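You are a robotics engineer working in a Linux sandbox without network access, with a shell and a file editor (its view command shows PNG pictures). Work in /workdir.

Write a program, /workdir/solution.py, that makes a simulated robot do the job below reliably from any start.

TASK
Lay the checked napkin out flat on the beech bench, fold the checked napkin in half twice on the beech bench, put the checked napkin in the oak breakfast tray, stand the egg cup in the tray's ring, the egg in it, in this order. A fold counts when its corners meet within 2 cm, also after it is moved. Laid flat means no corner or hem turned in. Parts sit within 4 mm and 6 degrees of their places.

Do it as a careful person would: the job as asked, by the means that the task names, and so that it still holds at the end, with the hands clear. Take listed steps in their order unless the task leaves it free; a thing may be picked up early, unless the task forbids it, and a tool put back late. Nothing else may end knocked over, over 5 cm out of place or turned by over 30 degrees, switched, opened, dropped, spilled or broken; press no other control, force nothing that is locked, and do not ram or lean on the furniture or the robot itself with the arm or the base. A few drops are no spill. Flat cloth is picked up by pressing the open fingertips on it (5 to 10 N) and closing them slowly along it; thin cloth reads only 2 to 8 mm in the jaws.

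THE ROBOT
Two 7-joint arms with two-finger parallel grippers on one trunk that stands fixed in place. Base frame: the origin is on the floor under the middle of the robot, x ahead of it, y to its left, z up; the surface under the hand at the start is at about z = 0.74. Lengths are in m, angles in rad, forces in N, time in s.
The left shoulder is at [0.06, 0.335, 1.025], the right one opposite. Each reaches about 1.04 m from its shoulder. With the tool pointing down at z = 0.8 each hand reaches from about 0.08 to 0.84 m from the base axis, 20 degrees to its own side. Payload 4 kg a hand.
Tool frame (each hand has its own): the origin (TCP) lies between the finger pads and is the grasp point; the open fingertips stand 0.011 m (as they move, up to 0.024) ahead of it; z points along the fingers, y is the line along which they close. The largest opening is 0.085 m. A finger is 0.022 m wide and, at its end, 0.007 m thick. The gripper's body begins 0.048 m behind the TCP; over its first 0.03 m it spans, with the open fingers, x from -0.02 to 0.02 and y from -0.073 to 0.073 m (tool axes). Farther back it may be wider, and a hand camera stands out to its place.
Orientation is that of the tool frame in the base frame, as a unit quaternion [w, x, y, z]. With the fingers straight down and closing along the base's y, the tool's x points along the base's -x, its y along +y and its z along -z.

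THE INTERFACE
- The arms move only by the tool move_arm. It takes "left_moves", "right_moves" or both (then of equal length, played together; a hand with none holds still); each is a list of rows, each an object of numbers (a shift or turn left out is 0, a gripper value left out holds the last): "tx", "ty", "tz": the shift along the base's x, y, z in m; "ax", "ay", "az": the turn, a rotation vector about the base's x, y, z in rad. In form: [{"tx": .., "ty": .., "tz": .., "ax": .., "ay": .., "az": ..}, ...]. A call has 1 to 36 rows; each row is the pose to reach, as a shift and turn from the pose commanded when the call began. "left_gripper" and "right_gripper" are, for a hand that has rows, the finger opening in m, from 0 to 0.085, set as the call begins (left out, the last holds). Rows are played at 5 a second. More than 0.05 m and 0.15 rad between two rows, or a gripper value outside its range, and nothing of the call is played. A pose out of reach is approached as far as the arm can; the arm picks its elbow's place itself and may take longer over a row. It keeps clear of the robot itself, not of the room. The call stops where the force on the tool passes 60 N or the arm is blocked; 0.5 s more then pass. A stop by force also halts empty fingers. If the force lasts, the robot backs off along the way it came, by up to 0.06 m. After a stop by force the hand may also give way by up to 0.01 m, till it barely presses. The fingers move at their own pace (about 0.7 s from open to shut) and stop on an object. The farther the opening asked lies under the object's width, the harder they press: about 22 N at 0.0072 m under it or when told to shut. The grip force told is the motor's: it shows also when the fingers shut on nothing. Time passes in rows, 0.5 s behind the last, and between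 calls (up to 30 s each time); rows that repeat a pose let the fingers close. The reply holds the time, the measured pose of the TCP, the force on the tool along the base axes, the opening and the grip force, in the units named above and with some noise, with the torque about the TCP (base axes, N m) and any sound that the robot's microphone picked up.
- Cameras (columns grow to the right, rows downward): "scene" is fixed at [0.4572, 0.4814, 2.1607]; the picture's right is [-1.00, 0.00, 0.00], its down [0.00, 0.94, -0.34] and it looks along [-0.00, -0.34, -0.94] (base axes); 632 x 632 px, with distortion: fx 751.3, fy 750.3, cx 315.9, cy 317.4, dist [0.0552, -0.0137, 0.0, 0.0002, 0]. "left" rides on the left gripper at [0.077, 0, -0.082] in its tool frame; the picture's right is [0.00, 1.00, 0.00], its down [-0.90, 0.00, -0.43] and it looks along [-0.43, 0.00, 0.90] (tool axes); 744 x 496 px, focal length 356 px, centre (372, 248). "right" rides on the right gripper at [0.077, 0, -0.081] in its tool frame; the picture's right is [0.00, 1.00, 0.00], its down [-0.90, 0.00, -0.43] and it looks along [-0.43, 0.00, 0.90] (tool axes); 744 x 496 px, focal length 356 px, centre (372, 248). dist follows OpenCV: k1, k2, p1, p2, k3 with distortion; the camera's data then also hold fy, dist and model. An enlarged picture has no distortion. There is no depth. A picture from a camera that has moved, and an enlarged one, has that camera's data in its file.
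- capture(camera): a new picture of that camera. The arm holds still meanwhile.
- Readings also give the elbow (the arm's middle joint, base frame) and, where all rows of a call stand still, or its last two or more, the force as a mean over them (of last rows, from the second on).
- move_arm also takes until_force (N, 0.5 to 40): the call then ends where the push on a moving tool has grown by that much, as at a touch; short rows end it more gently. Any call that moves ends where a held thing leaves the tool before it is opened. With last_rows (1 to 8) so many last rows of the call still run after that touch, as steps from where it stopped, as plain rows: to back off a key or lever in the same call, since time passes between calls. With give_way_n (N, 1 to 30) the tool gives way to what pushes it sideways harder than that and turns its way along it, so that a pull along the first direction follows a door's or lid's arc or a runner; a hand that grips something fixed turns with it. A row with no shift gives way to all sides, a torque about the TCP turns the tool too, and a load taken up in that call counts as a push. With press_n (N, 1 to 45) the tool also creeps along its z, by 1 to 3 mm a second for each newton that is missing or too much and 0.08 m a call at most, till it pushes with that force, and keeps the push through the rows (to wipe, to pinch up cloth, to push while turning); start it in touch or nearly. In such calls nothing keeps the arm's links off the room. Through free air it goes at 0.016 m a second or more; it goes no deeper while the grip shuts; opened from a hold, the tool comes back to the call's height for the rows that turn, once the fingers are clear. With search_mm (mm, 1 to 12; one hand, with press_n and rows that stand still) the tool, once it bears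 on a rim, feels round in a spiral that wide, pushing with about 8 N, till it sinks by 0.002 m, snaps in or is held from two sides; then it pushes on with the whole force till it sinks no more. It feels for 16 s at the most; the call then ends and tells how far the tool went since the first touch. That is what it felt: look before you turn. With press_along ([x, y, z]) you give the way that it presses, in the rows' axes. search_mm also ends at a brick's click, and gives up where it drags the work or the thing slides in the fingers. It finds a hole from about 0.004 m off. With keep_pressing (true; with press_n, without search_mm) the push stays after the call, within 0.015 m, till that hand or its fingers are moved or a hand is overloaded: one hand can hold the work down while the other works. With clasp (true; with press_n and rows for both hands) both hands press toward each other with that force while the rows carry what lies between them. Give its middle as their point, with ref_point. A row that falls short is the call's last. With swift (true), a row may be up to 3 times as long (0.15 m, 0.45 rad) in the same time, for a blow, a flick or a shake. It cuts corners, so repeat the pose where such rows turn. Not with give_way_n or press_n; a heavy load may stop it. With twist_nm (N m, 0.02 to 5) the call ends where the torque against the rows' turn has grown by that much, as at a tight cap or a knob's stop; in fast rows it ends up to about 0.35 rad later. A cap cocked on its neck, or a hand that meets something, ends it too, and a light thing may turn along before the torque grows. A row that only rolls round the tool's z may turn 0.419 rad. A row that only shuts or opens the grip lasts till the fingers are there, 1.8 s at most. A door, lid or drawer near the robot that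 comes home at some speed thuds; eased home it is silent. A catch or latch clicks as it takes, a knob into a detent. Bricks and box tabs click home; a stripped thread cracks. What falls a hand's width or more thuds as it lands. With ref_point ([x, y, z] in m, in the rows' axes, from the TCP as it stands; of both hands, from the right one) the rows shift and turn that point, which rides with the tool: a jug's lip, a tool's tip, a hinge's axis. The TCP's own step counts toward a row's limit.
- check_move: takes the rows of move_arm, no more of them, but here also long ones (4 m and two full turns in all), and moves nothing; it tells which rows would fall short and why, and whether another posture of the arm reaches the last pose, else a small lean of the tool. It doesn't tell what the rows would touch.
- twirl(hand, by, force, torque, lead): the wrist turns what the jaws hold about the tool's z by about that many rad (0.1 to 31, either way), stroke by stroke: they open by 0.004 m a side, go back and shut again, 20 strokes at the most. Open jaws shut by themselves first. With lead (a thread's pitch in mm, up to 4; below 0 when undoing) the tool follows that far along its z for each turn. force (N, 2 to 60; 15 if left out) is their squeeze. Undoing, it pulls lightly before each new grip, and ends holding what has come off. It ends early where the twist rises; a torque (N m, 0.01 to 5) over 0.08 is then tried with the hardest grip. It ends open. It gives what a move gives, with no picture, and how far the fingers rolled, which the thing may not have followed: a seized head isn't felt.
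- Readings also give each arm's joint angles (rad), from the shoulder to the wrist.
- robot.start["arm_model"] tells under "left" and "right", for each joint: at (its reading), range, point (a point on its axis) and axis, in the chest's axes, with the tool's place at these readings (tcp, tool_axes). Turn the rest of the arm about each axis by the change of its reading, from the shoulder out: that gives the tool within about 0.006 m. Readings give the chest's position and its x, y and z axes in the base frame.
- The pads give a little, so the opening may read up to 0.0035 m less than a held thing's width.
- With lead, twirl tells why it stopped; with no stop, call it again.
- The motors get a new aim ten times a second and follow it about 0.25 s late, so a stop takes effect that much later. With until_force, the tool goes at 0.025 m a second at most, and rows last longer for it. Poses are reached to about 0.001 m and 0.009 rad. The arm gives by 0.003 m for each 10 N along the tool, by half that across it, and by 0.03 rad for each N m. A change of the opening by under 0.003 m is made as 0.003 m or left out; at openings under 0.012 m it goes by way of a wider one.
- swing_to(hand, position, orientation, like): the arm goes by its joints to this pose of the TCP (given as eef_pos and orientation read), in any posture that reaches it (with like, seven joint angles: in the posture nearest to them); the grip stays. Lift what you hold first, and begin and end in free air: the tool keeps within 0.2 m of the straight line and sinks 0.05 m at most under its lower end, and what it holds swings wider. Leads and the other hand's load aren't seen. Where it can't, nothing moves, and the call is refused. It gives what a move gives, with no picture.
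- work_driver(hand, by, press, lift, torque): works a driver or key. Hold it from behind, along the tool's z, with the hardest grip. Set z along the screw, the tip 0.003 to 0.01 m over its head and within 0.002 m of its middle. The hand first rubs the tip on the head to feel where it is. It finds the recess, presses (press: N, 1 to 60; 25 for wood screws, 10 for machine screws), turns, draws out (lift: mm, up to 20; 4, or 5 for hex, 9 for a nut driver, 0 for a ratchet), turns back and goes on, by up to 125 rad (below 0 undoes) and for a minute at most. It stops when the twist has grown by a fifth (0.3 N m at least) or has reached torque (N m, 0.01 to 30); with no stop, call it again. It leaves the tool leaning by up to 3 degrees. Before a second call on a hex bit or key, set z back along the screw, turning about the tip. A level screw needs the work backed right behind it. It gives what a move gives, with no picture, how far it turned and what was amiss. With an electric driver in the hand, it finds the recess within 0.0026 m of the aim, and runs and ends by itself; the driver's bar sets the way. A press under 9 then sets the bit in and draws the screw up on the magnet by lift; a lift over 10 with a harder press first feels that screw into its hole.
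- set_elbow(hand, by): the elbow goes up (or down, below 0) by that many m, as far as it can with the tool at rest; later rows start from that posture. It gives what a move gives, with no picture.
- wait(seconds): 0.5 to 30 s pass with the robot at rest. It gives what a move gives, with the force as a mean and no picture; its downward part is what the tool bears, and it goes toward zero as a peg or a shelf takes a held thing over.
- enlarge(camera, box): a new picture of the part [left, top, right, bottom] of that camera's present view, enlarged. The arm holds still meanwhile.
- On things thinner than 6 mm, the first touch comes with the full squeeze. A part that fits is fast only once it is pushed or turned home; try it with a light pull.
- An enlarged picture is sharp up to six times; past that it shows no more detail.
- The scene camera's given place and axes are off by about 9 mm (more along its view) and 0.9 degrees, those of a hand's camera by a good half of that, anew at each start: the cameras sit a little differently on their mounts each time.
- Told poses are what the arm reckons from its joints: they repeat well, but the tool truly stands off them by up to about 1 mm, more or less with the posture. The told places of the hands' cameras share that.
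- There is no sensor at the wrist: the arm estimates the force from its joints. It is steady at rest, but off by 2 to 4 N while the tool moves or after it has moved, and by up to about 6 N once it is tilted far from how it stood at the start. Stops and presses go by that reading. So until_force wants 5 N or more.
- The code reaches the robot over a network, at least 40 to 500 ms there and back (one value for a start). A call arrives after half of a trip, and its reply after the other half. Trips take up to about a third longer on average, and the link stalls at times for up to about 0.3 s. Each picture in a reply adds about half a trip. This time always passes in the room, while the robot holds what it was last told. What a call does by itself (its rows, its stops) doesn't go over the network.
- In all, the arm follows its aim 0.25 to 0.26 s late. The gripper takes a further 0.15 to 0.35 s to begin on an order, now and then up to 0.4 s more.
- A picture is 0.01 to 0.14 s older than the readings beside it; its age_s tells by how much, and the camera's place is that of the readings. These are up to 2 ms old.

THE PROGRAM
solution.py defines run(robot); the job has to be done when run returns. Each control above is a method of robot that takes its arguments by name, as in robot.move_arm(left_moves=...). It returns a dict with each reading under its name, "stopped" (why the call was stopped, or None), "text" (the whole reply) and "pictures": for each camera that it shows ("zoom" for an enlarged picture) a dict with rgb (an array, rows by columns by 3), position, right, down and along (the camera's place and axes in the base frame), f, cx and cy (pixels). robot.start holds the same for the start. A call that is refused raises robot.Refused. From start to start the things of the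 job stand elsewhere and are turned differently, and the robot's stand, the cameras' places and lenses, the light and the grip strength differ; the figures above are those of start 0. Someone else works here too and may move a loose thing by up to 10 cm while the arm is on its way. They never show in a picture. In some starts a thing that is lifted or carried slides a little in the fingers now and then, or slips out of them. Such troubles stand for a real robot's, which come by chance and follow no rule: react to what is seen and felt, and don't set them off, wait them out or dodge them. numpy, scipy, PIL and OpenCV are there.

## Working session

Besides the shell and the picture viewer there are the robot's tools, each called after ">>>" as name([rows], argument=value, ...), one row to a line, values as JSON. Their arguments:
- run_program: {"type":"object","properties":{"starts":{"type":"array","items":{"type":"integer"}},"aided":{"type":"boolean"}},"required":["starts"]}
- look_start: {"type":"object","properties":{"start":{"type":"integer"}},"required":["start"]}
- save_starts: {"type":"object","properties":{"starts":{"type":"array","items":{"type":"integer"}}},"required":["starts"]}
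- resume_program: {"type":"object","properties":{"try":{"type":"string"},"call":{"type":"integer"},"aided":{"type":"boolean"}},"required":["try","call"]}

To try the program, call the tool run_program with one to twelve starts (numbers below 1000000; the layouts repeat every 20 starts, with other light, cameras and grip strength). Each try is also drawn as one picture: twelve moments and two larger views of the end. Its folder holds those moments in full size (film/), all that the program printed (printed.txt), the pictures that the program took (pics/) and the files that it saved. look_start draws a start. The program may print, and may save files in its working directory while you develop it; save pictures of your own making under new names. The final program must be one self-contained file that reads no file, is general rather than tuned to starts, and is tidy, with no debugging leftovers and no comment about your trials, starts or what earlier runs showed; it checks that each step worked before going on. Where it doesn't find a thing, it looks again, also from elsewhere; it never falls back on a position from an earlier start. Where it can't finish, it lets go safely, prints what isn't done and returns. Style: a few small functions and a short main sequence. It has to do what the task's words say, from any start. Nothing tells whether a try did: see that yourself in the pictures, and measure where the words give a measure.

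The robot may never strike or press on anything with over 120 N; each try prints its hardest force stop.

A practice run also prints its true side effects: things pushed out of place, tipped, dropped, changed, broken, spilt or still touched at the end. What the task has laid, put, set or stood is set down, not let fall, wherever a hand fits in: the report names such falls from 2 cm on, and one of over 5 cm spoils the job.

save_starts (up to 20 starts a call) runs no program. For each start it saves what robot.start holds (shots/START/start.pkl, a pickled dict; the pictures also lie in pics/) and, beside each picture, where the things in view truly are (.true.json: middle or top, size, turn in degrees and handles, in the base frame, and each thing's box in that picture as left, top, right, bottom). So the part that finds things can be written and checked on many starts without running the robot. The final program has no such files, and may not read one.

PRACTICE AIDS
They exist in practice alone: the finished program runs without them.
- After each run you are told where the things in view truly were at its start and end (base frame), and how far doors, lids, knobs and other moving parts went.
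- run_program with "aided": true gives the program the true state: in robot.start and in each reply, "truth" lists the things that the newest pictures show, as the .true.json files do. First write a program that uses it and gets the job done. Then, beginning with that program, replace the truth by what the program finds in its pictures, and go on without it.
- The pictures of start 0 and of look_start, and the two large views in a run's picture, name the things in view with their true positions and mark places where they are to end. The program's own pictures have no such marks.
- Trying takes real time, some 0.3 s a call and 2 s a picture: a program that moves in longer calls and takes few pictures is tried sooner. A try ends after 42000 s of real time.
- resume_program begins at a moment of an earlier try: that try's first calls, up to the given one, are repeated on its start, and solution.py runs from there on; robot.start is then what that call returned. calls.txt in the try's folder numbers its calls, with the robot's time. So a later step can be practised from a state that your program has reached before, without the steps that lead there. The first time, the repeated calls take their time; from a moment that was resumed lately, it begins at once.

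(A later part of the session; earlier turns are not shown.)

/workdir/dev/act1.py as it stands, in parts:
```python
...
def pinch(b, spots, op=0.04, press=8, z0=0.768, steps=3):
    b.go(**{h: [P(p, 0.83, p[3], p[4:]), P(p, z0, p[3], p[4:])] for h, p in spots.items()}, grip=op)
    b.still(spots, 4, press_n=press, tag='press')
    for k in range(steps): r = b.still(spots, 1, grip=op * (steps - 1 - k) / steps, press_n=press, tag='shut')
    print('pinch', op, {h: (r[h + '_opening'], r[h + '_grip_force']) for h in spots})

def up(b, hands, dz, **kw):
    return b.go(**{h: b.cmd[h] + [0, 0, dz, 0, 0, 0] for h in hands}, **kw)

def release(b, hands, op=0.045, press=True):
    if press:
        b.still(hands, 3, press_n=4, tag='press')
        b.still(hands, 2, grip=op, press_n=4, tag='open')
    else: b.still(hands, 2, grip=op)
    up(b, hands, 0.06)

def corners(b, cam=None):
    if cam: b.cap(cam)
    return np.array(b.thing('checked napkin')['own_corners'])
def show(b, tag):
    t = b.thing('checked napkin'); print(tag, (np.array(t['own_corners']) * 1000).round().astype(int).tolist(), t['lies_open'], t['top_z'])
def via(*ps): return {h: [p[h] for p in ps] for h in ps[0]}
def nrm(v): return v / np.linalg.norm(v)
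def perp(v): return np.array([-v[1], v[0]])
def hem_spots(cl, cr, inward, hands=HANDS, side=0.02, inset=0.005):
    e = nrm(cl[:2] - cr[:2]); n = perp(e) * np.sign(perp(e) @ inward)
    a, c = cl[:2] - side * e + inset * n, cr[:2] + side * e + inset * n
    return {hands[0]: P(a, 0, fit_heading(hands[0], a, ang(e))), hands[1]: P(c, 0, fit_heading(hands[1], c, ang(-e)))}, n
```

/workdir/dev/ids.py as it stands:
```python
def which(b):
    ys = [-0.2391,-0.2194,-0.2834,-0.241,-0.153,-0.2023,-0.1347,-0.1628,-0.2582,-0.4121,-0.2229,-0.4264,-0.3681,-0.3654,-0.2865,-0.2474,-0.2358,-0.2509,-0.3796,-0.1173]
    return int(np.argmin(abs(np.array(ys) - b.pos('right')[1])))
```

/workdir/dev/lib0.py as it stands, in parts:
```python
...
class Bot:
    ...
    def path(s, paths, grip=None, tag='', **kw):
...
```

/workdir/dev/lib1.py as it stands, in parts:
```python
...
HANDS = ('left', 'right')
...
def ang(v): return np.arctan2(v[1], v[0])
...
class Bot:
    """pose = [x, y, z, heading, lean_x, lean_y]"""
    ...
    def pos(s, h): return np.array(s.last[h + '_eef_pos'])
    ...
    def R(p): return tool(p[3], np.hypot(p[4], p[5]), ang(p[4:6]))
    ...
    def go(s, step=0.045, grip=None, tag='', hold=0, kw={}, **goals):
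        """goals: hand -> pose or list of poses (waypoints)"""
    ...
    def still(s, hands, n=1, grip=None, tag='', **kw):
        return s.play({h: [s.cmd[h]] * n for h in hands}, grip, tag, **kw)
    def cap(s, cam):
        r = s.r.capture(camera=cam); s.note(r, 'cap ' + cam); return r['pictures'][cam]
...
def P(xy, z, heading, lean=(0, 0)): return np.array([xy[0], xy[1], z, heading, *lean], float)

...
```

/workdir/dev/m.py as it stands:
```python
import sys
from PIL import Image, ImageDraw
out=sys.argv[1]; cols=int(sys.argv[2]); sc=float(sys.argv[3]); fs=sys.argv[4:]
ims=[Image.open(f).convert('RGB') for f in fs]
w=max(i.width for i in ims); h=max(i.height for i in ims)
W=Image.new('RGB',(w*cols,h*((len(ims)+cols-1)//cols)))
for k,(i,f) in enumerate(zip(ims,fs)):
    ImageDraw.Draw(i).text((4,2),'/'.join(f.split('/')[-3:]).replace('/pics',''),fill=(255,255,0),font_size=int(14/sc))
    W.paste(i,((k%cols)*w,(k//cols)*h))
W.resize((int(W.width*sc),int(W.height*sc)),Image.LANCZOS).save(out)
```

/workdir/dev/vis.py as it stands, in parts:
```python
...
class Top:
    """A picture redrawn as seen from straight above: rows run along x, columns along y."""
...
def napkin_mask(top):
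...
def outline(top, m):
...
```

View /workdir/pics/a.png

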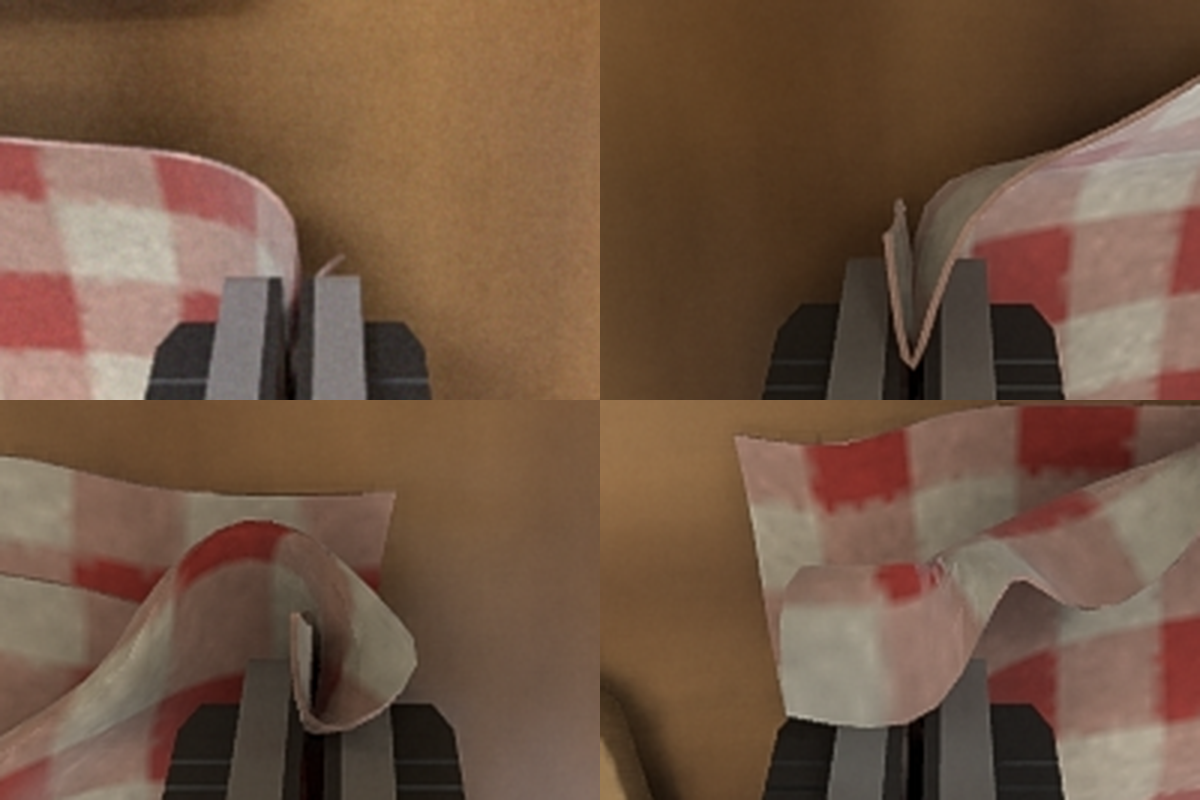

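```bash
cd /workdir; cat > dev/e6.py <<'EOF'
def rel(b, hands, tag):
    K = corners(b)
    for h in hands:
        p = b.pos(h); d = K - p; i = np.argsort(np.linalg.norm(d, axis=1))[:2]
        print('  ', tag, h, (p * 1000).round().astype(int).tolist(), 'o', b.last[h + '_opening'], b.last[h + '_grip_force'], [(int(j), (d[j] * 1000).round().astype(int).tolist()) for j in i])

def grab(b, S, op, tag):
    pinch(b, S, op, press=9)
    up(b, list(S), 0.03, grip=0.0, step=0.015)
    for h in S: b.cap(h)
    rel(b, S, tag)

def fold(b, hands, dest, peak, leans, u, z_end=0.006):
    start = {h: b.cmd[h].copy() for h in hands}
    way = []
    for f, z in ((0.08, 0.045), (0.25, 0.65 * peak), (0.42, peak), (0.58, peak), (0.8, 0.55 * peak), (0.96, 0.025), (1.0, z_end)):
        way.append({h: P(start[h][:2] + f * (dest[h] - start[h][:2]), 0.765 + z, start[h][3], start[h][4:] + f * (np.array(leans[h]) - start[h][4:])) for h in hands})
    b.go(**via(*way), step=0.025, tag='fold', grip=0.0, hold=1)
    for h in hands: b.cap(h)
    rel(b, hands, 'down')
    b.still(hands, 1, grip=0.022)
    for h in hands: b.cap(h)
    rel(b, hands, 'open')
    b.go(**{h: b.cmd[h] + [*(0.06 * u), 0, 0, 0, 0] for h in hands}, step=0.01)
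    for h in hands: b.cap(h)
    rel(b, hands, 'swept')
    up(b, hands, 0.08, step=0.04)

def run(robot):
    b = Bot(robot)
    K = corners(b, 'right'); show(b, 'flat')
    far = K[np.argsort(K[:, 0])[2:]]; far = far[np.argsort(-far[:, 1])]
    near = K[np.argsort(K[:, 0])[:2]]; near = near[np.argsort(-near[:, 1])]
    S, n = hem_spots(far[0], far[1], np.array([-1.0, 0]), side=0.018, inset=0.028)
    grab(b, S, 0.04, 'f1')
    T, n = hem_spots(near[0], near[1], np.array([1.0, 0]), side=0.02, inset=0.045)
    fold(b, list(S), {h: T[h][:2] for h in T}, 0.12, {'left': (0, 0), 'right': (0, 0)}, -n)
    b.go(left=P((0.45, 0.45), 1.05, 0.0), right=P((0.48, 0.0), 1.0, 0), grip=0.085)
    b.cap('right'); show(b, 'fold1')
    K = corners(b); r = K[np.argsort(K[:, 1])[:2]].mean(0); l = K[np.argsort(K[:, 1])[2:]].mean(0)
    u = nrm((l - r)[:2]); v = -perp(u); a = ang(v)
    S = {'right': P(r[:2] + 0.022 * v + 0.032 * u, 0, np.pi + a, -0.1 * -v), 'left': P(r[:2] + 0.15 * v + 0.032 * u, 0, a, -0.1 * v)}
    b.go(right=P(S['right'], 0.9, S['right'][3], S['right'][4:]))
    b.go(left=P(S['left'], 0.9, S['left'][3], S['left'][4:]))
    grab(b, S, 0.044, 'f2')
    fold(b, list(S), {'right': l[:2] + 0.022 * v - 0.051 * u, 'left': l[:2] + 0.15 * v - 0.051 * u}, 0.12, {'left': -0.1 * v - 0.15 * u, 'right': 0.1 * v}, u, 0.009)
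    b.go(right=P((0.4, -0.3), 1.05, 2.0), grip=0.085)
    b.go(left=P((0.46, 0.08), 0.95, 0.0), grip=0.085)
    b.cap('left'); show(b, 'fold2')
    c = corners(b).mean(0)
    S = {'left': P(c[:2] + 0.04 * v - 0.036 * u, 0, a)}
    grab(b, S, 0.05, 'carry')
    p = b.cmd['left'].copy()
    b.go(left=[P(p[:2] - 0.05 * u + 0.02 * v, 0.9, a), P(p[:2] - 0.06 * u + 0.03 * v, 1.0, a)], hold=2)
    b.cap('scene'); show(b, 'hang')
    g = np.array([0.555, 0.32])
    b.go(left=[P(g + [0, -0.08], 1.0, a), P(g + [-0.0, -0.08], 0.94, a), P(g + [-0.045, 0.03], 0.80, a), P(g + [-0.05, 0.04], 0.78, a)], step=0.025, hold=1)
    b.still(['left'], 2, grip=0.05)
    up(b, ['left'], 0.08, step=0.02)
    b.go(left=P(g + [0.04, 0], 0.98, 0.0), grip=0.085)
    b.cap('left'); show(b, 'tray')
EOF
cat dev/vis.py dev/lib1.py dev/ids.py dev/act1.py dev/e6.py > solution.py; python3 -c "import solution"
```

```text
(no output)
```

>>> resume_program(try="006_start0", call=36, aided=true)

```text
start 0: the program ran to its end; ended at 184 s after 58 calls; force stops 0; side effects: none; picture: runs/010_start0/film.png
truly, at the start (base frame, m): checked napkin middle [0.657, -0.38, 0.758], its own corners [[0.707, -0.352, 0.74], [0.75, -0.432, 0.742], [0.629, -0.442, 0.74], [0.566, -0.247, 0.741]], 27% lying open; beech bench top [0.685, 0.14, 0.74], turned -90.0 degrees; oak breakfast tray top [0.543, 0.32, 0.746], turned -90.0 degrees; egg cup middle [0.405, -0.385, 0.771], turned 0.0 degrees; boiled egg middle [0.405, -0.295, 0.777], turned 0.0 degrees; egg board middle [0.405, -0.34, 0.752], turned 0.0 degrees; oak breakfast tray middle [0.505, 0.32, 0.751], turned -90.0 degrees
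truly, at the end (base frame, m): checked napkin middle [0.529, 0.248, 0.76], its own corners [[0.413, 0.152, 0.741], [0.448, 0.126, 0.741], [0.509, 0.389, 0.754], [0.507, 0.333, 0.747]], 29% lying open; beech bench top [0.685, 0.14, 0.74], turned -90.0 degrees; oak breakfast tray top [0.545, 0.329, 0.746], turned -92.0 degrees; egg cup middle [0.405, -0.385, 0.771], turned 0.0 degrees; boiled egg middle [0.405, -0.295, 0.777], turned 0.0 degrees; oak breakfast tray middle [0.507, 0.33, 0.751], turned -92.0 degrees; egg board middle [0.405, -0.34, 0.752], turned 0.0 degrees
flat [[339, 167, 753], [693, 161, 744], [676, -186, 741], [310, -185, 746]] 0.95 0.756
pinch 0.04 {'left': (0.002, 21.3), 'right': (0.0039, 2.8)}
   f1 left [664, 144, 790] o 0.002 21.8 [(1, [12, 16, -36]), (0, [-318, 27, -36])]
   f1 right [649, -167, 788] o 0.002 22.0 [(2, [10, -42, -35]), (3, [-324, -30, -44])]
   down left [381, 144, 769] o 0.002 21.8 [(1, [16, 16, -26]), (0, [-33, 30, -13])]
   down right [356, -168, 771] o 0.002 21.2 [(2, [16, -42, -29]), (3, [-39, -26, -27])]
   open left [381, 144, 768] o 0.0218 0.1 [(1, [25, 15, -25]), (0, [-33, 30, -12])]
   open right [356, -168, 771] o 0.0218 0.0 [(2, [17, -38, -29]), (3, [-40, -25, -26])]
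   swept left [322, 149, 768] o 0.0218 0.1 [(0, [19, 28, -22]), (1, [58, 16, -18])]
   swept right [296, -164, 771] o 0.0218 0.0 [(3, [20, -29, -26]), (2, [75, -42, -25])]
fold1 [[342, 177, 749], [380, 165, 750], [371, -206, 746], [316, -193, 745]] 0.48 0.756
pinch 0.044 {'right': (0.0066, 6.3), 'left': (0.0035, 6.0)}
   f2 right [366, -169, 793] o 0.0055 3.8 [(2, [5, -12, -38]), (3, [-45, -14, -47])]
   f2 left [493, -174, 788] o 0.0031 5.7 [(2, [-122, -7, -33]), (3, [-172, -9, -42])]
   down right [380, 120, 775] o 0.007 6.8 [(1, [1, 23, -23]), (2, [4, -19, -29])]
   down left [508, 114, 775] o 0.0035 6.2 [(2, [-124, -13, -29]), (1, [-127, 29, -23])]
   open right [380, 120, 774] o 0.0218 0.0 [(1, [1, 24, -26]), (2, [4, -26, -28])]
   open left [509, 114, 774] o 0.0222 0.0 [(2, [-125, -20, -28]), (1, [-128, 30, -26])]
   swept right [382, 179, 773] o 0.0215 0.0 [(1, [4, -25, -31]), (2, [2, -32, -25])]
   swept left [511, 174, 774] o 0.0222 0.0 [(1, [-125, -20, -32]), (2, [-127, -27, -26])]
fold2 [[347, 168, 747], [385, 153, 743], [389, 143, 756], [330, 118, 746]] 0.23 0.763
pinch 0.05 {'left': (0.0031, 7.9)}
   carry left [401, 108, 793] o 0.0023 4.9 [(2, [-13, 5, -20]), (1, [-15, 43, -46])]
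hang [[357, 132, 749], [392, 116, 744], [420, 58, 969], [401, 89, 913]] 0.11 0.986
tray [[413, 152, 741], [448, 126, 741], [509, 389, 754], [507, 333, 747]] 0.29 0.8
```

```bash
cd /workdir; python3 dev/m.py pics/a.png 4 0.5 $(ls runs/010_start0/pics/*.png | tail -n +2)
```

```text
(no output)
```

View /workdir/pics/a.png

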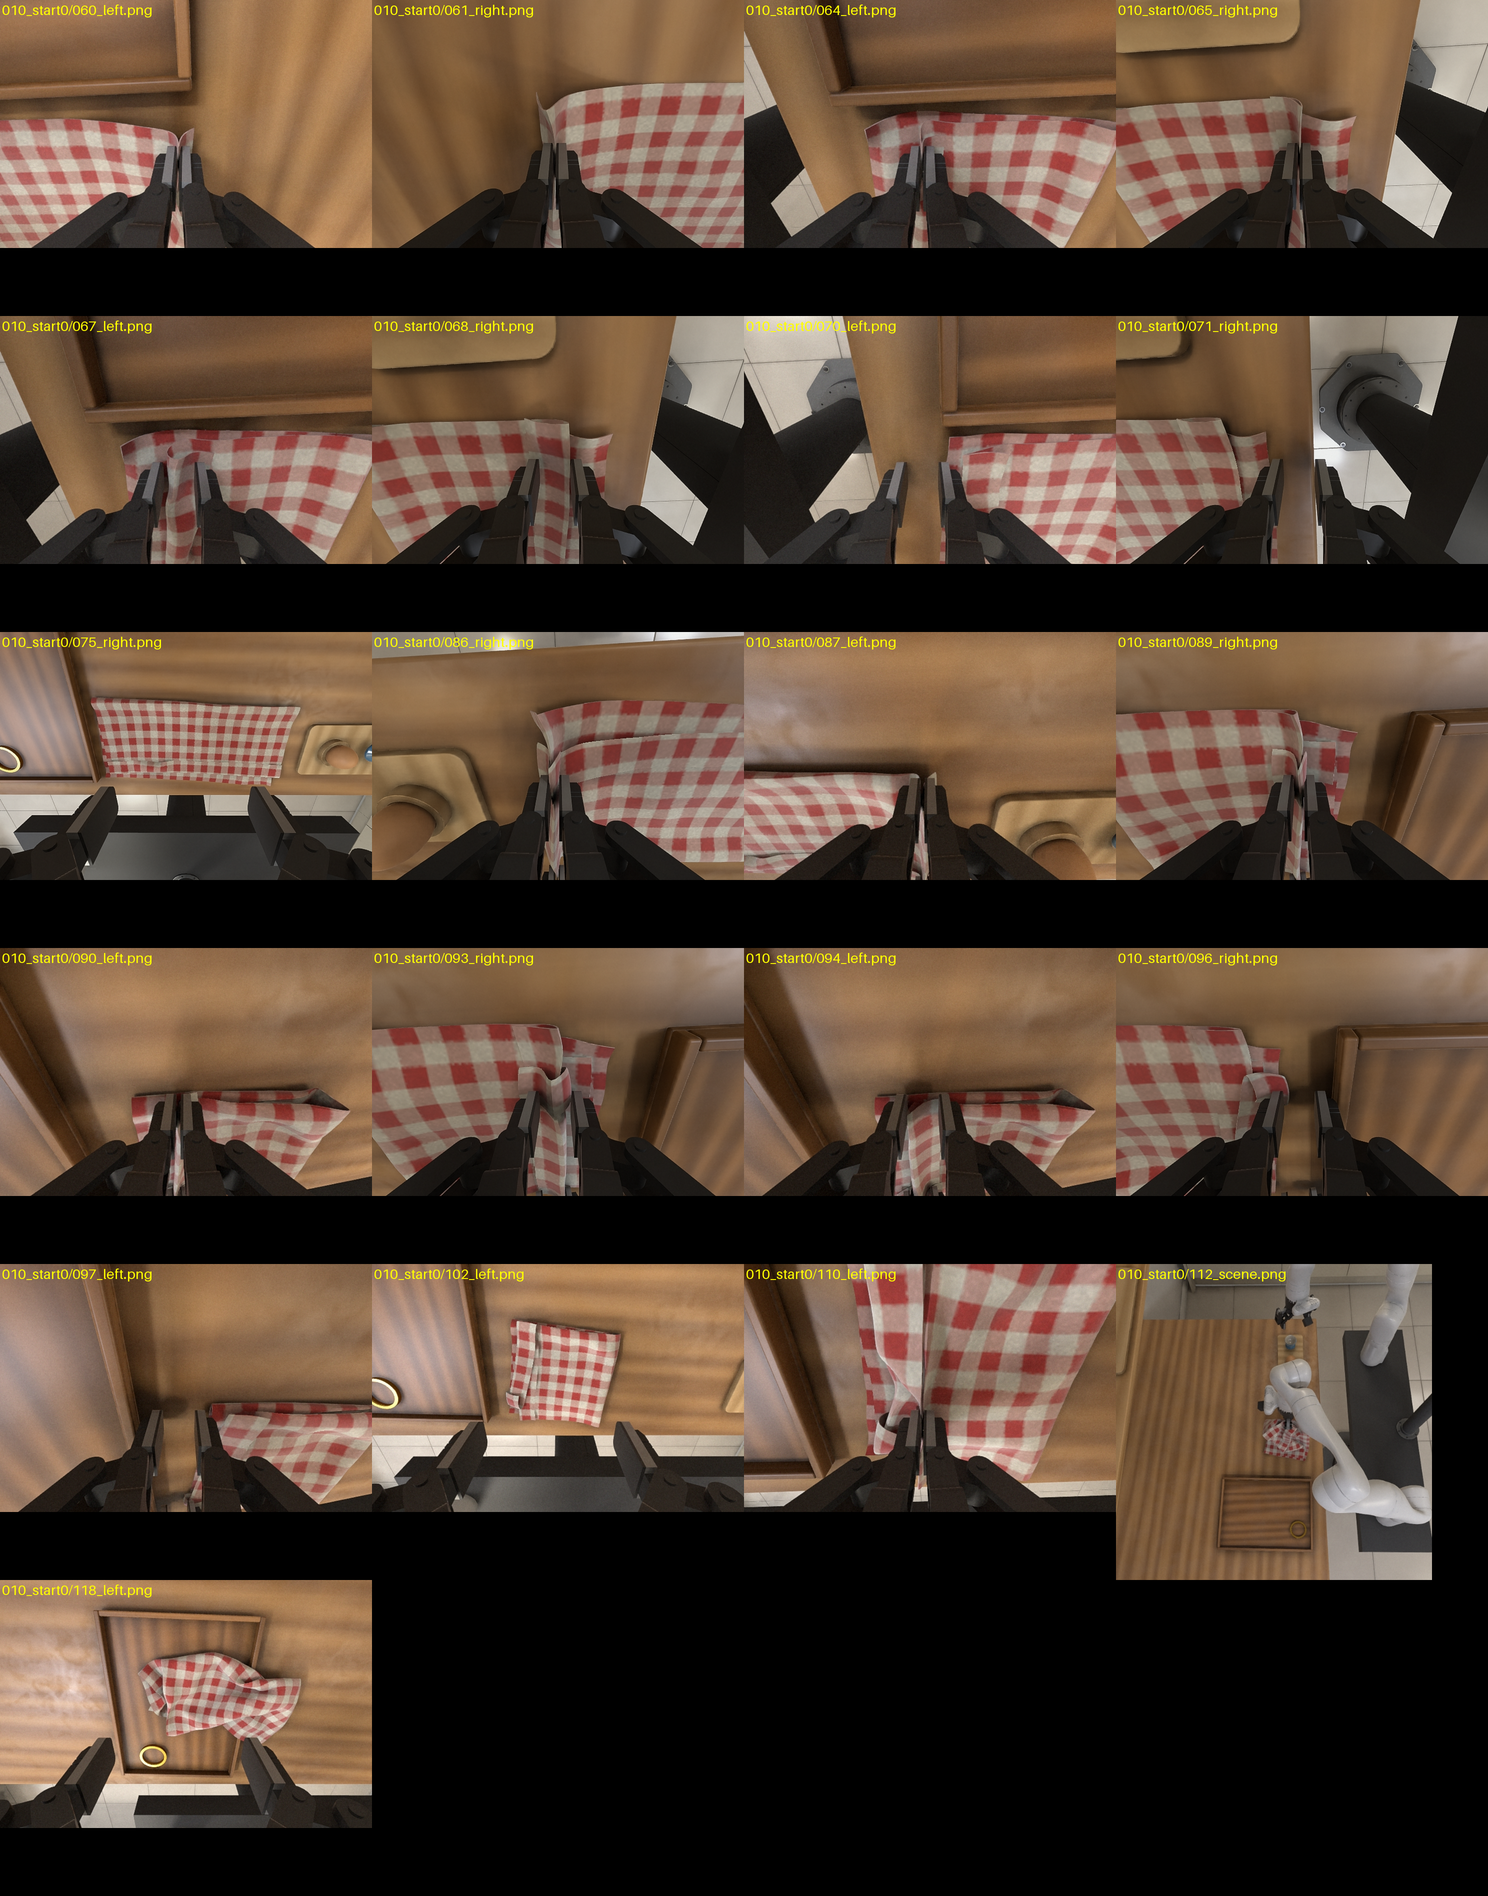

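```bash
cd /workdir; ls runs | tail -4; cat > dev/e7.py <<'EOF'
def grab(b, S, op, tag):
    pinch(b, S, op, press=9)
    up(b, list(S), 0.03, grip=0.0, step=0.015)
    for h in S: b.cap(h)
    show(b, tag)

def drape(b, hands, shift, u, half, z_end, lean=0.0):
    s = {h: b.cmd[h].copy() for h in hands}
    def at(f, along, z, l=0.0):
        return {h: P(s[h][:2] + f * shift + along * u, 0.765 + z, s[h][3], s[h][4:] - l * u) for h in hands}
    b.go(**via(at(0, 0, half - 0.02), at(1, -half - 0.04, half + 0.0)), step=0.035, hold=3, grip=0.0, tag='lift')
    b.cap(hands[0]); show(b, 'hang')
    b.go(**via(at(1, -half + 0.01, half - 0.045), at(1, -0.035, 0.02, lean), at(1, -0.025, z_end, lean)), step=0.025, tag='lay')
    b.cap(hands[0]); show(b, 'down')
    b.still(hands, 1, grip=0.016)
    b.go(**via(at(1, 0.012, z_end, lean), at(1, 0.02, 0.06, lean)), step=0.012)

def run(robot):
    b = Bot(robot)
    K = corners(b, 'right'); show(b, 'flat')
    L = K[np.argsort(K[:, 1])[2:]].mean(0); R = K[np.argsort(K[:, 1])[:2]].mean(0)
    e = nrm((L - R)[:2]); u = -perp(e)
    S = {'left': P(L[:2] - 0.018 * e, 0, ang(e)), 'right': P(R[:2] + 0.012 * e, 0, ang(-e))}
    grab(b, S, 0.05, 'f1')
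    drape(b, HANDS, np.array([0.62 - (L[0] + R[0]) / 2, -0.02]), u, 0.185, 0.007)
    b.go(left=P((0.45, 0.45), 1.05, 0.0), right=P((0.58, -0.03), 1.02, 0), grip=0.085)
    b.cap('right'); show(b, 'fold1')
    K = corners(b); r = K[np.argsort(K[:, 1])[:2]].mean(0); l = K[np.argsort(K[:, 1])[2:]].mean(0)
    u = nrm((l - r)[:2]); v = -perp(u); a = ang(v); m = (l + r)[:2] / 2
    S = {'right': P(m + 0.022 * v, 0, np.pi + a, 0.1 * v), 'left': P(m + 0.155 * v, 0, a, -0.1 * v)}
    b.go(right=P(S['right'], 0.9, S['right'][3], S['right'][4:]))
    b.go(left=P(S['left'], 0.9, S['left'][3], S['left'][4:]))
    grab(b, S, 0.055, 'f2')
    drape(b, HANDS, np.array([0, 0.10 - m[1]]), u, 0.185, 0.010)
    c = (b.cmd['left'][:2] + b.cmd['right'][:2]) / 2 - 0.02 * u
    b.go(right=P((0.4, -0.3), 1.05, 2.0), grip=0.085)
    b.go(left=P((0.56, 0.02), 0.95, 0.0), grip=0.085)
    pic = b.cap('left'); show(b, 'fold2')
    top = Top(pic, c, 0.25); o = outline(top, napkin_mask(top)); near = o[abs((o - c) @ v) < 0.02]; c = c + u * ((near - c) @ u).max(); print('edge', c)
    S = {'left': P(c - 0.016 * u, 0, a + np.pi / 2)}
    grab(b, S, 0.05, 'carry')
    p = b.cmd['left'].copy(); g = np.array([0.543, 0.32])
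    b.go(left=[P(p[:2] + 0.01 * u, 0.85, p[3]), P(g + [0, -0.06], 0.85, p[3])], step=0.02)
    b.cap('scene'); show(b, 'over')
    b.go(left=[P(g + [0, 0.04], 0.83, p[3]), P(g + [0, 0.08], 0.79, p[3]), P(g + [0, 0.075], 0.777, p[3])], step=0.02)
    b.cap('left'); show(b, 'in')
    release(b, ['left'], 0.05)
    b.go(left=P(g + [0.04, 0], 0.98, 0.0), grip=0.085)
    b.cap('left'); show(b, 'tray')
EOF
cat dev/vis.py dev/lib1.py dev/ids.py dev/act1.py dev/e7.py > solution.py; python3 -c "import solution"
```

```text
007_start0
008_start0
009_start0
010_start0
```

>>> resume_program(try="006_start0", call=36, aided=true)

```text
start 0: the program ran to its end; ended at 189 s after 52 calls; force stops 0; side effects: none; picture: runs/011_start0/film.png
truly, at the start (base frame, m): checked napkin middle [0.657, -0.38, 0.758], its own corners [[0.707, -0.352, 0.74], [0.75, -0.432, 0.742], [0.629, -0.442, 0.74], [0.566, -0.247, 0.741]], 27% lying open; beech bench top [0.685, 0.14, 0.74], turned -90.0 degrees; oak breakfast tray top [0.543, 0.32, 0.746], turned -90.0 degrees; egg cup middle [0.405, -0.385, 0.771], turned 0.0 degrees; boiled egg middle [0.405, -0.295, 0.777], turned 0.0 degrees; egg board middle [0.405, -0.34, 0.752], turned 0.0 degrees; oak breakfast tray middle [0.505, 0.32, 0.751], turned -90.0 degrees
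truly, at the end (base frame, m): checked napkin middle [0.537, 0.296, 0.756], its own corners [[0.522, 0.236, 0.746], [0.475, 0.179, 0.765], [0.454, 0.187, 0.78], [0.439, 0.245, 0.747]], 23% lying open; beech bench top [0.685, 0.14, 0.74], turned -90.0 degrees; oak breakfast tray top [0.543, 0.32, 0.746], turned -90.0 degrees; egg cup middle [0.405, -0.385, 0.771], turned 0.0 degrees; boiled egg middle [0.405, -0.295, 0.777], turned 0.0 degrees; oak breakfast tray middle [0.505, 0.32, 0.751], turned -90.0 degrees; egg board middle [0.405, -0.34, 0.752], turned 0.0 degrees
flat [[339, 167, 753], [693, 161, 744], [676, -186, 741], [310, -185, 746]] 0.95 0.756
pinch 0.05 {'left': (0.0121, 21.0), 'right': (0.0059, 2.2)}
f1 [[354, 167, 755], [671, 159, 744], [649, -215, 741], [334, -200, 744]] 0.86 0.783
hang [[388, 151, 755], [421, 167, 768], [370, -196, 750], [355, -158, 763]] 0.1 0.94
down [[436, 147, 754], [452, 166, 741], [415, -209, 748], [414, -187, 746]] 0.47 0.764
fold1 [[471, 161, 755], [467, 170, 741], [415, -202, 748], [418, -182, 747]] 0.5 0.758
pinch 0.055 {'right': (0.0117, 21.1), 'left': (0.0031, 21.5)}
f2 [[473, 137, 754], [474, 150, 741], [419, -179, 748], [421, -159, 747]] 0.43 0.784
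28 lift ['left hand out of reach, approached as far as the arm can: row 8 (row 8: joint 4 at its end (1 is at the shoulder); short by 0.03 m and 0.0 rad)']
hang [[407, -109, 769], [468, -59, 741], [458, -125, 741], [415, -168, 755]] 0.1 0.939
down [[421, -70, 741], [480, -50, 741], [471, -119, 745], [433, -100, 741]] 0.23 0.8
fold2 [[416, -40, 741], [480, -32, 741], [463, -106, 747], [424, -67, 741]] 0.27 0.788
edge [0.53481719 0.11692893]
pinch 0.05 {'left': (0.0027, 10.2)}
carry [[419, -21, 741], [483, -25, 741], [460, -98, 747], [423, -52, 741]] 0.25 0.791
over [[465, 190, 741], [497, 110, 741], [459, 58, 741], [431, 144, 741]] 0.2 0.847
in [[521, 236, 747], [476, 177, 763], [456, 182, 779], [441, 245, 747]] 0.22 0.783
tray [[522, 236, 746], [475, 179, 765], [454, 187, 780], [439, 245, 747]] 0.23 0.782
```

```bash
cd /workdir; python3 dev/m.py pics/a.png 4 0.5 $(ls runs/011_start0/pics/*.png | tail -n +2); sed -n 1,34p runs/011_start0/log.txt | cut -c1-230
```

```text
[1] cap right t=None real=2  
[2]  t=97.5 real=11  l [0.5149, 0.1449, 0.7681] F[-2.0, -0.4, 1.5] o0.0499 g0.0 q7 -2.691 | r [0.4937, -0.1736, 0.768] F[0.5, 1.5, -0.5] o0.0499 g0.0 q7 -1.894
[3] press t=98.9 real=21  l [0.5154, 0.145, 0.762] F[-2.6, 0.6, 9.4] o0.0507 g1.1 q7 -2.697 | r [0.4946, -0.1736, 0.7618] F[-0.8, -0.4, 9.6] o0.0507 g2.0 q7 -1.89
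[4] shut t=100.3 real=33  l [0.516, 0.1441, 0.7645] F[-2.8, -1.3, 8.9] o0.0328 g2.0 q7 -2.691 | r [0.4947, -0.1726, 0.7642] F[-0.1, 0.0, 8.7] o0.0335 g2.4 q7 -1.888
[5] shut t=101.9 real=46  l [0.5164, 0.1444, 0.7656] F[-1.6, -1.2, 9.3] o0.0144 g1.7 q7 -2.688 | r [0.4941, -0.1725, 0.7652] F[-2.2, -0.2, 8.9] o0.0168 g1.6 q7 -1.89
[6] shut t=107.5 real=95  l [0.5159, 0.1443, 0.7657] F[-1.5, -1.6, 7.6] o0.0121 g21.0 q7 -2.69 | r [0.4941, -0.1727, 0.7652] F[-0.3, -0.8, 8.3] o0.0059 g2.2 q7 -1.885
[7]  t=109.2 real=111  l [0.5148, 0.1455, 0.7913] F[1.0, -1.1, -0.2] o0.0121 g20.7 q7 -2.655 | r [0.4938, -0.1735, 0.79] F[0.3, 0.5, -0.3] o0.002 g21.9 q7 -1.888
[8] cap left t=None real=113  
[9] cap right t=None real=116  
[10] lift t=112.3 real=141  l [0.4063, 0.1403, 0.9479] F[-1.6, 0.6, -0.7] o0.0121 g20.9 q7 -2.672 | r [0.3846, -0.1789, 0.9473] F[0.4, -0.4, -0.5] o0.002 g21.9 q7 -2.033
[11] cap left t=None real=143  
[12] lay t=115.4 real=173  l [0.6058, 0.1272, 0.7697] F[-0.7, 0.6, 1.9] o0.0121 g20.6 q7 -2.461 | r [0.5853, -0.1923, 0.7702] F[0.5, -0.4, 2.4] o0.002 g22.2 q7 -1.805
[13] cap left t=None real=176  
[14]  t=121.2 real=215  l [0.6057, 0.1275, 0.7701] F[-0.8, 1.0, 1.8] o0.016 g0.0 q7 -2.461 | r [0.584, -0.1923, 0.7693] F[0.5, -0.5, -1.2] o0.016 g0.1 q7 -1.805
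[15]  t=123.7 real=230  l [0.6509, 0.1245, 0.8236] F[-1.1, 1.0, -2.0] o0.016 g0.0 q7 -2.309 | r [0.6293, -0.1953, 0.8231] F[0.3, 0.9, -0.1] o0.016 g0.1 q7 -1.791
[16]  t=127.5 real=238  l [0.4501, 0.4506, 1.0486] F[-2.0, -0.1, -1.0] o0.0846 g0.1 q7 -0.579 | r [0.5793, -0.0311, 1.0176] F[0.7, 0.4, 0.5] o0.085 g0.0 q7 -0.616
[17] cap right t=None real=240  
[18]  t=132.6 real=248  l [0.4501, 0.4507, 1.0486] F[-1.6, 0.4, -1.3] o0.0846 g0.1 q7 -0.579 | r [0.4638, -0.0171, 0.898] F[0.9, -0.2, 0.3] o0.085 g0.0 q7 1.716
[19]  t=136.5 real=256  l [0.5952, -0.0348, 0.8977] F[-0.6, 0.6, 0.0] o0.0846 g0.1 q7 -0.782 | r [0.4641, -0.0172, 0.8981] F[1.9, 0.2, -1.0] o0.085 g0.1 q7 1.714
[20]  t=137.9 real=261  l [0.5962, -0.0347, 0.7665] F[0.1, -0.7, 0.2] o0.055 g0.1 q7 -0.857 | r [0.4635, -0.0172, 0.7652] F[-0.6, -1.0, -0.7] o0.0554 g0.1 q7 1.546
[21] press t=139.3 real=274  l [0.5952, -0.0347, 0.7618] F[-0.9, -0.6, 9.0] o0.0558 g1.6 q7 -0.867 | r [0.465, -0.0165, 0.762] F[-2.2, -1.8, 10.5] o0.0569 g2.5 q7 1.543
[22] shut t=140.9 real=291  l [0.5967, -0.0355, 0.7645] F[-0.1, 1.0, 9.6] o0.0378 g2.0 q7 -0.862 | r [0.4657, -0.016, 0.7653] F[1.6, 1.0, 10.8] o0.0371 g2.4 q7 1.548
[23] shut t=142.4 real=310  l [0.5962, -0.036, 0.7662] F[-0.2, 0.1, 9.4] o0.0183 g2.8 q7 -0.859 | r [0.4662, -0.0159, 0.7665] F[-0.4, -1.6, 10.4] o0.0191 g2.3 q7 1.557
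[24] shut t=144.4 real=335  l [0.5947, -0.0368, 0.7662] F[-2.0, -0.5, 9.4] o0.0031 g21.5 q7 -0.853 | r [0.4661, -0.016, 0.7667] F[2.1, -1.4, 8.9] o0.0117 g21.1 q7 1.545
[25]  t=145.6 real=348  l [0.5946, -0.0341, 0.7894] F[-3.3, 0.7, -0.4] o0.0027 g22.1 q7 -0.841 | r [0.4647, -0.0181, 0.7916] F[2.0, 0.3, -1.6] o0.0117 g20.8 q7 1.581
[26] cap right t=None real=350  
[27] cap left t=None real=353  
[28] lift t=148.3 real=383  l [0.5652, -0.1171, 0.9403] F[-7.5, -0.1, 0.8] o0.0027 g21.3 q7 -0.588 | r [0.433, -0.1269, 0.9479] F[6.4, 1.0, -1.1] o0.0117 g20.3 q7 1.895['left hand out of reach, approached as far as the arm can: ro
[29] cap left t=None real=385  
[30] lay t=151.5 real=421  l [0.5934, 0.0531, 0.7742] F[-4.5, 0.4, 0.3] o0.0027 g22.1 q7 -0.878 | r [0.4619, 0.0694, 0.7737] F[3.3, -0.7, -0.1] o0.0117 g20.2 q7 1.555
[31] cap left t=None real=423  
[32]  t=153.0 real=438  l [0.5952, 0.0541, 0.7748] F[-0.5, -0.3, -0.1] o0.016 g0.0 q7 -0.873 | r [0.4605, 0.071, 0.7725] F[-0.6, 0.5, -1.6] o0.0137 g0.2 q7 1.552
[33]  t=155.4 real=455  l [0.601, 0.0979, 0.8246] F[-2.3, 1.1, 0.4] o0.016 g0.0 q7 -0.817 | r [0.467, 0.1154, 0.8226] F[0.7, 0.1, 0.4] o0.0168 g0.1 q7 1.625
[34]  t=158.4 real=461  l [0.601, 0.098, 0.8246] F[-2.4, 0.6, 0.6] o0.016 g0.1 q7 -0.817 | r [0.3976, -0.3015, 1.0474] F[0.1, 0.1, -1.1] o0.085 g0.1 q7 1.777
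```

View /workdir/pics/a.png

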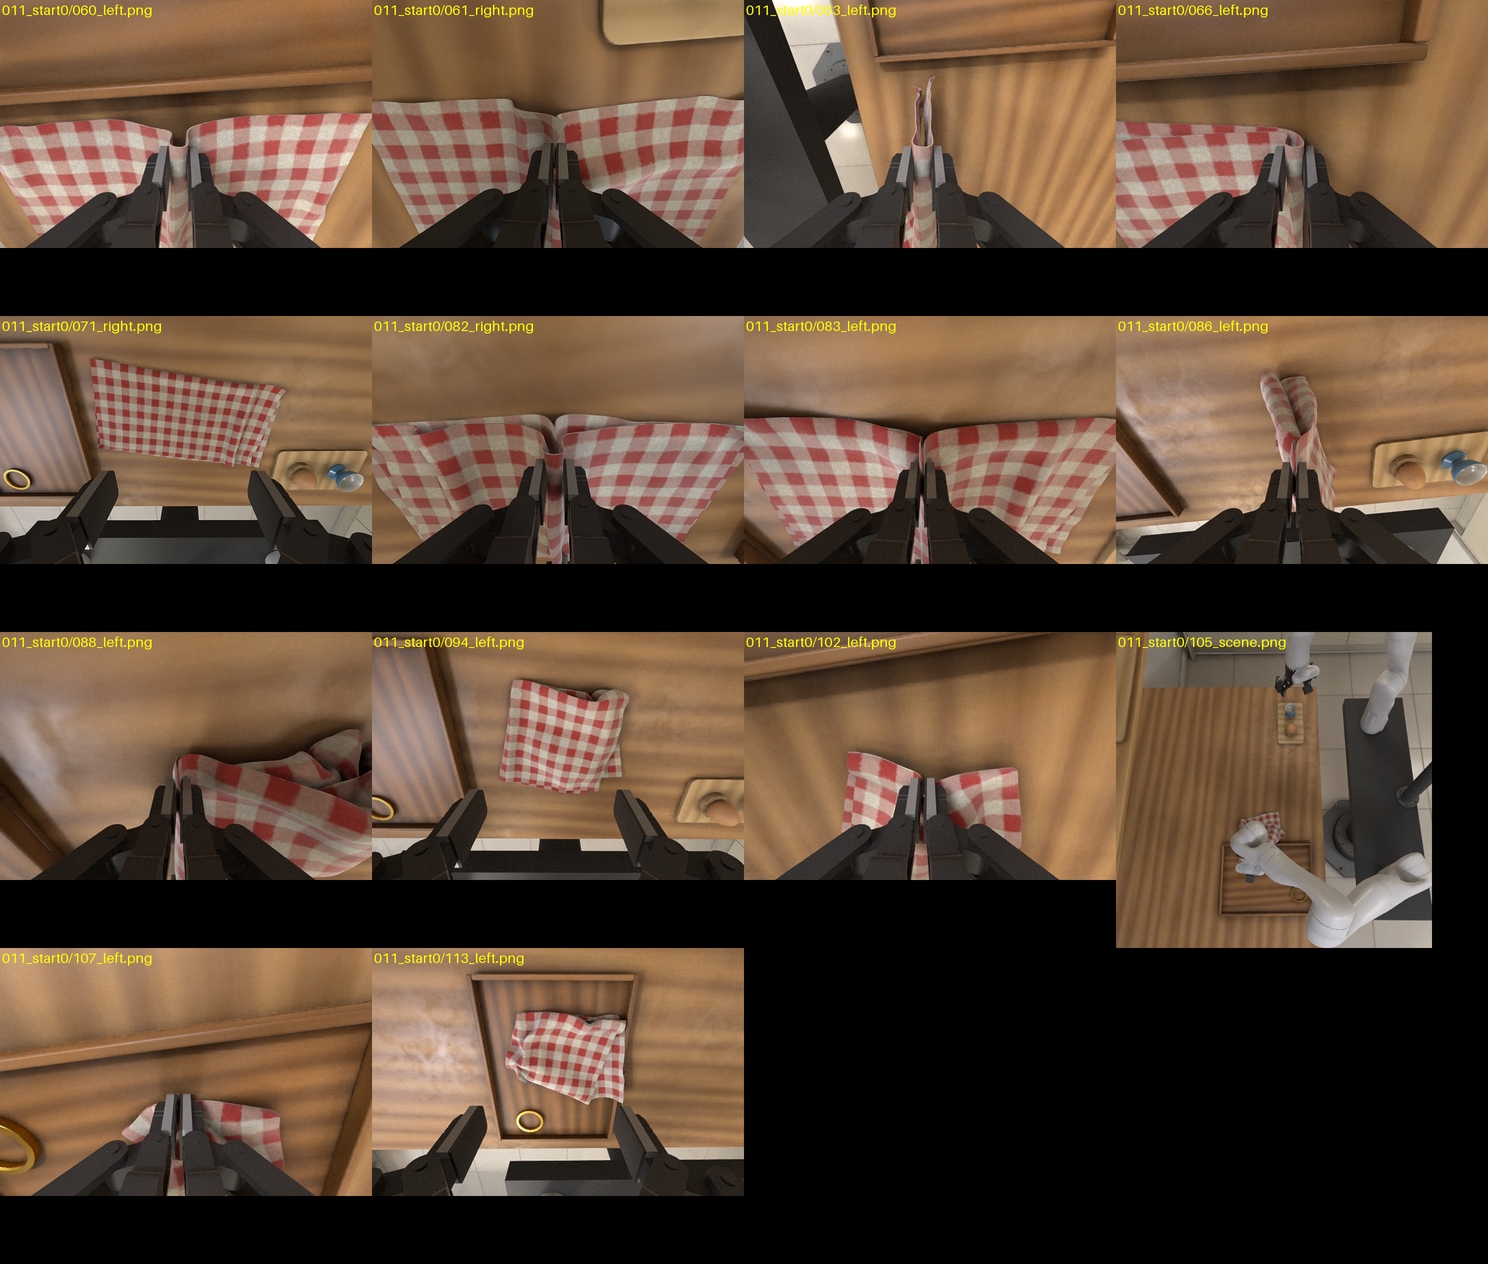

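```bash
cd /workdir; cat > dev/ld.py <<'EOF'
import json, numpy as np, cv2, glob
from PIL import Image
def load(path):
    d=json.load(open(path.replace('.png','.json')))
    p={k:(np.array(v) if isinstance(v,list) else v) for k,v in d.items()}
    p['rgb']=np.array(Image.open(path).convert('RGB'))
    return p
def save(ims,path,cols=3):
    h=max(i.shape[0] for i in ims); w=max(i.shape[1] for i in ims)
    W=np.zeros((h*((len(ims)+cols-1)//cols),w*cols,3),np.uint8)
    for k,i in enumerate(ims): W[k//cols*h:k//cols*h+i.shape[0],k%cols*w:k%cols*w+i.shape[1]]=i
    Image.fromarray(W).save(path)
EOF
cat runs/011_start0/pics/051_right.json; ls runs/006_start14/pics/*.png; python3 - <<'EOF'
import sys; sys.path.insert(0,'dev')
from ld import *; from vis import *
ims=[]
for f,c in (('runs/011_start0/pics/051_right.png',(0.5,-0.01)),(sorted(glob.glob('runs/006_start14/pics/*right.png'))[-1],(0.5,0.03))):
    p=load(f); print({k:v for k,v in p.items() if k!='rgb'})
    t=Top(p,c,0.225,res=0.0006); ims.append(t.rgb[::-1,::-1])
save(ims,'pics/a.png',2)
EOF
```

```text
{"position": [0.633, -0.0188, 1.2687], "right": [0.0046, -1.0, 0.0058], "down": [-0.9819, -0.0034, 0.1894], "along": [-0.1894, -0.0066, -0.9818], "f": 355.8, "cx": 372.0, "cy": 248.0, "age_s": 0.032}runs/006_start14/pics/000_left.png
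runs/006_start14/pics/000_right.png
runs/006_start14/pics/000_scene.png
runs/006_start14/pics/010_right.png
runs/006_start14/pics/016_left.png
runs/006_start14/pics/033_left.png
runs/006_start14/pics/042_scene.png
runs/006_start14/pics/050_right.png
{'position': array([ 0.633 , -0.0188,  1.2687]), 'right': array([ 0.0046, -1.    ,  0.0058]), 'down': array([-0.9819, -0.0034,  0.1894]), 'along': array([-0.1894, -0.0066, -0.9818]), 'f': 355.8, 'cx': 372.0, 'cy': 248.0, 'age_s': 0.032}
{'position': array([0.6347, 0.0309, 1.2698]), 'right': array([ 0.002 , -1.    ,  0.0064]), 'down': array([-9.817e-01, -8.000e-04,  1.907e-01]), 'along': array([-0.1907, -0.0067, -0.9817]), 'f': 355.8, 'cx': 372.0, 'cy': 248.0, 'age_s': 0.034}
```

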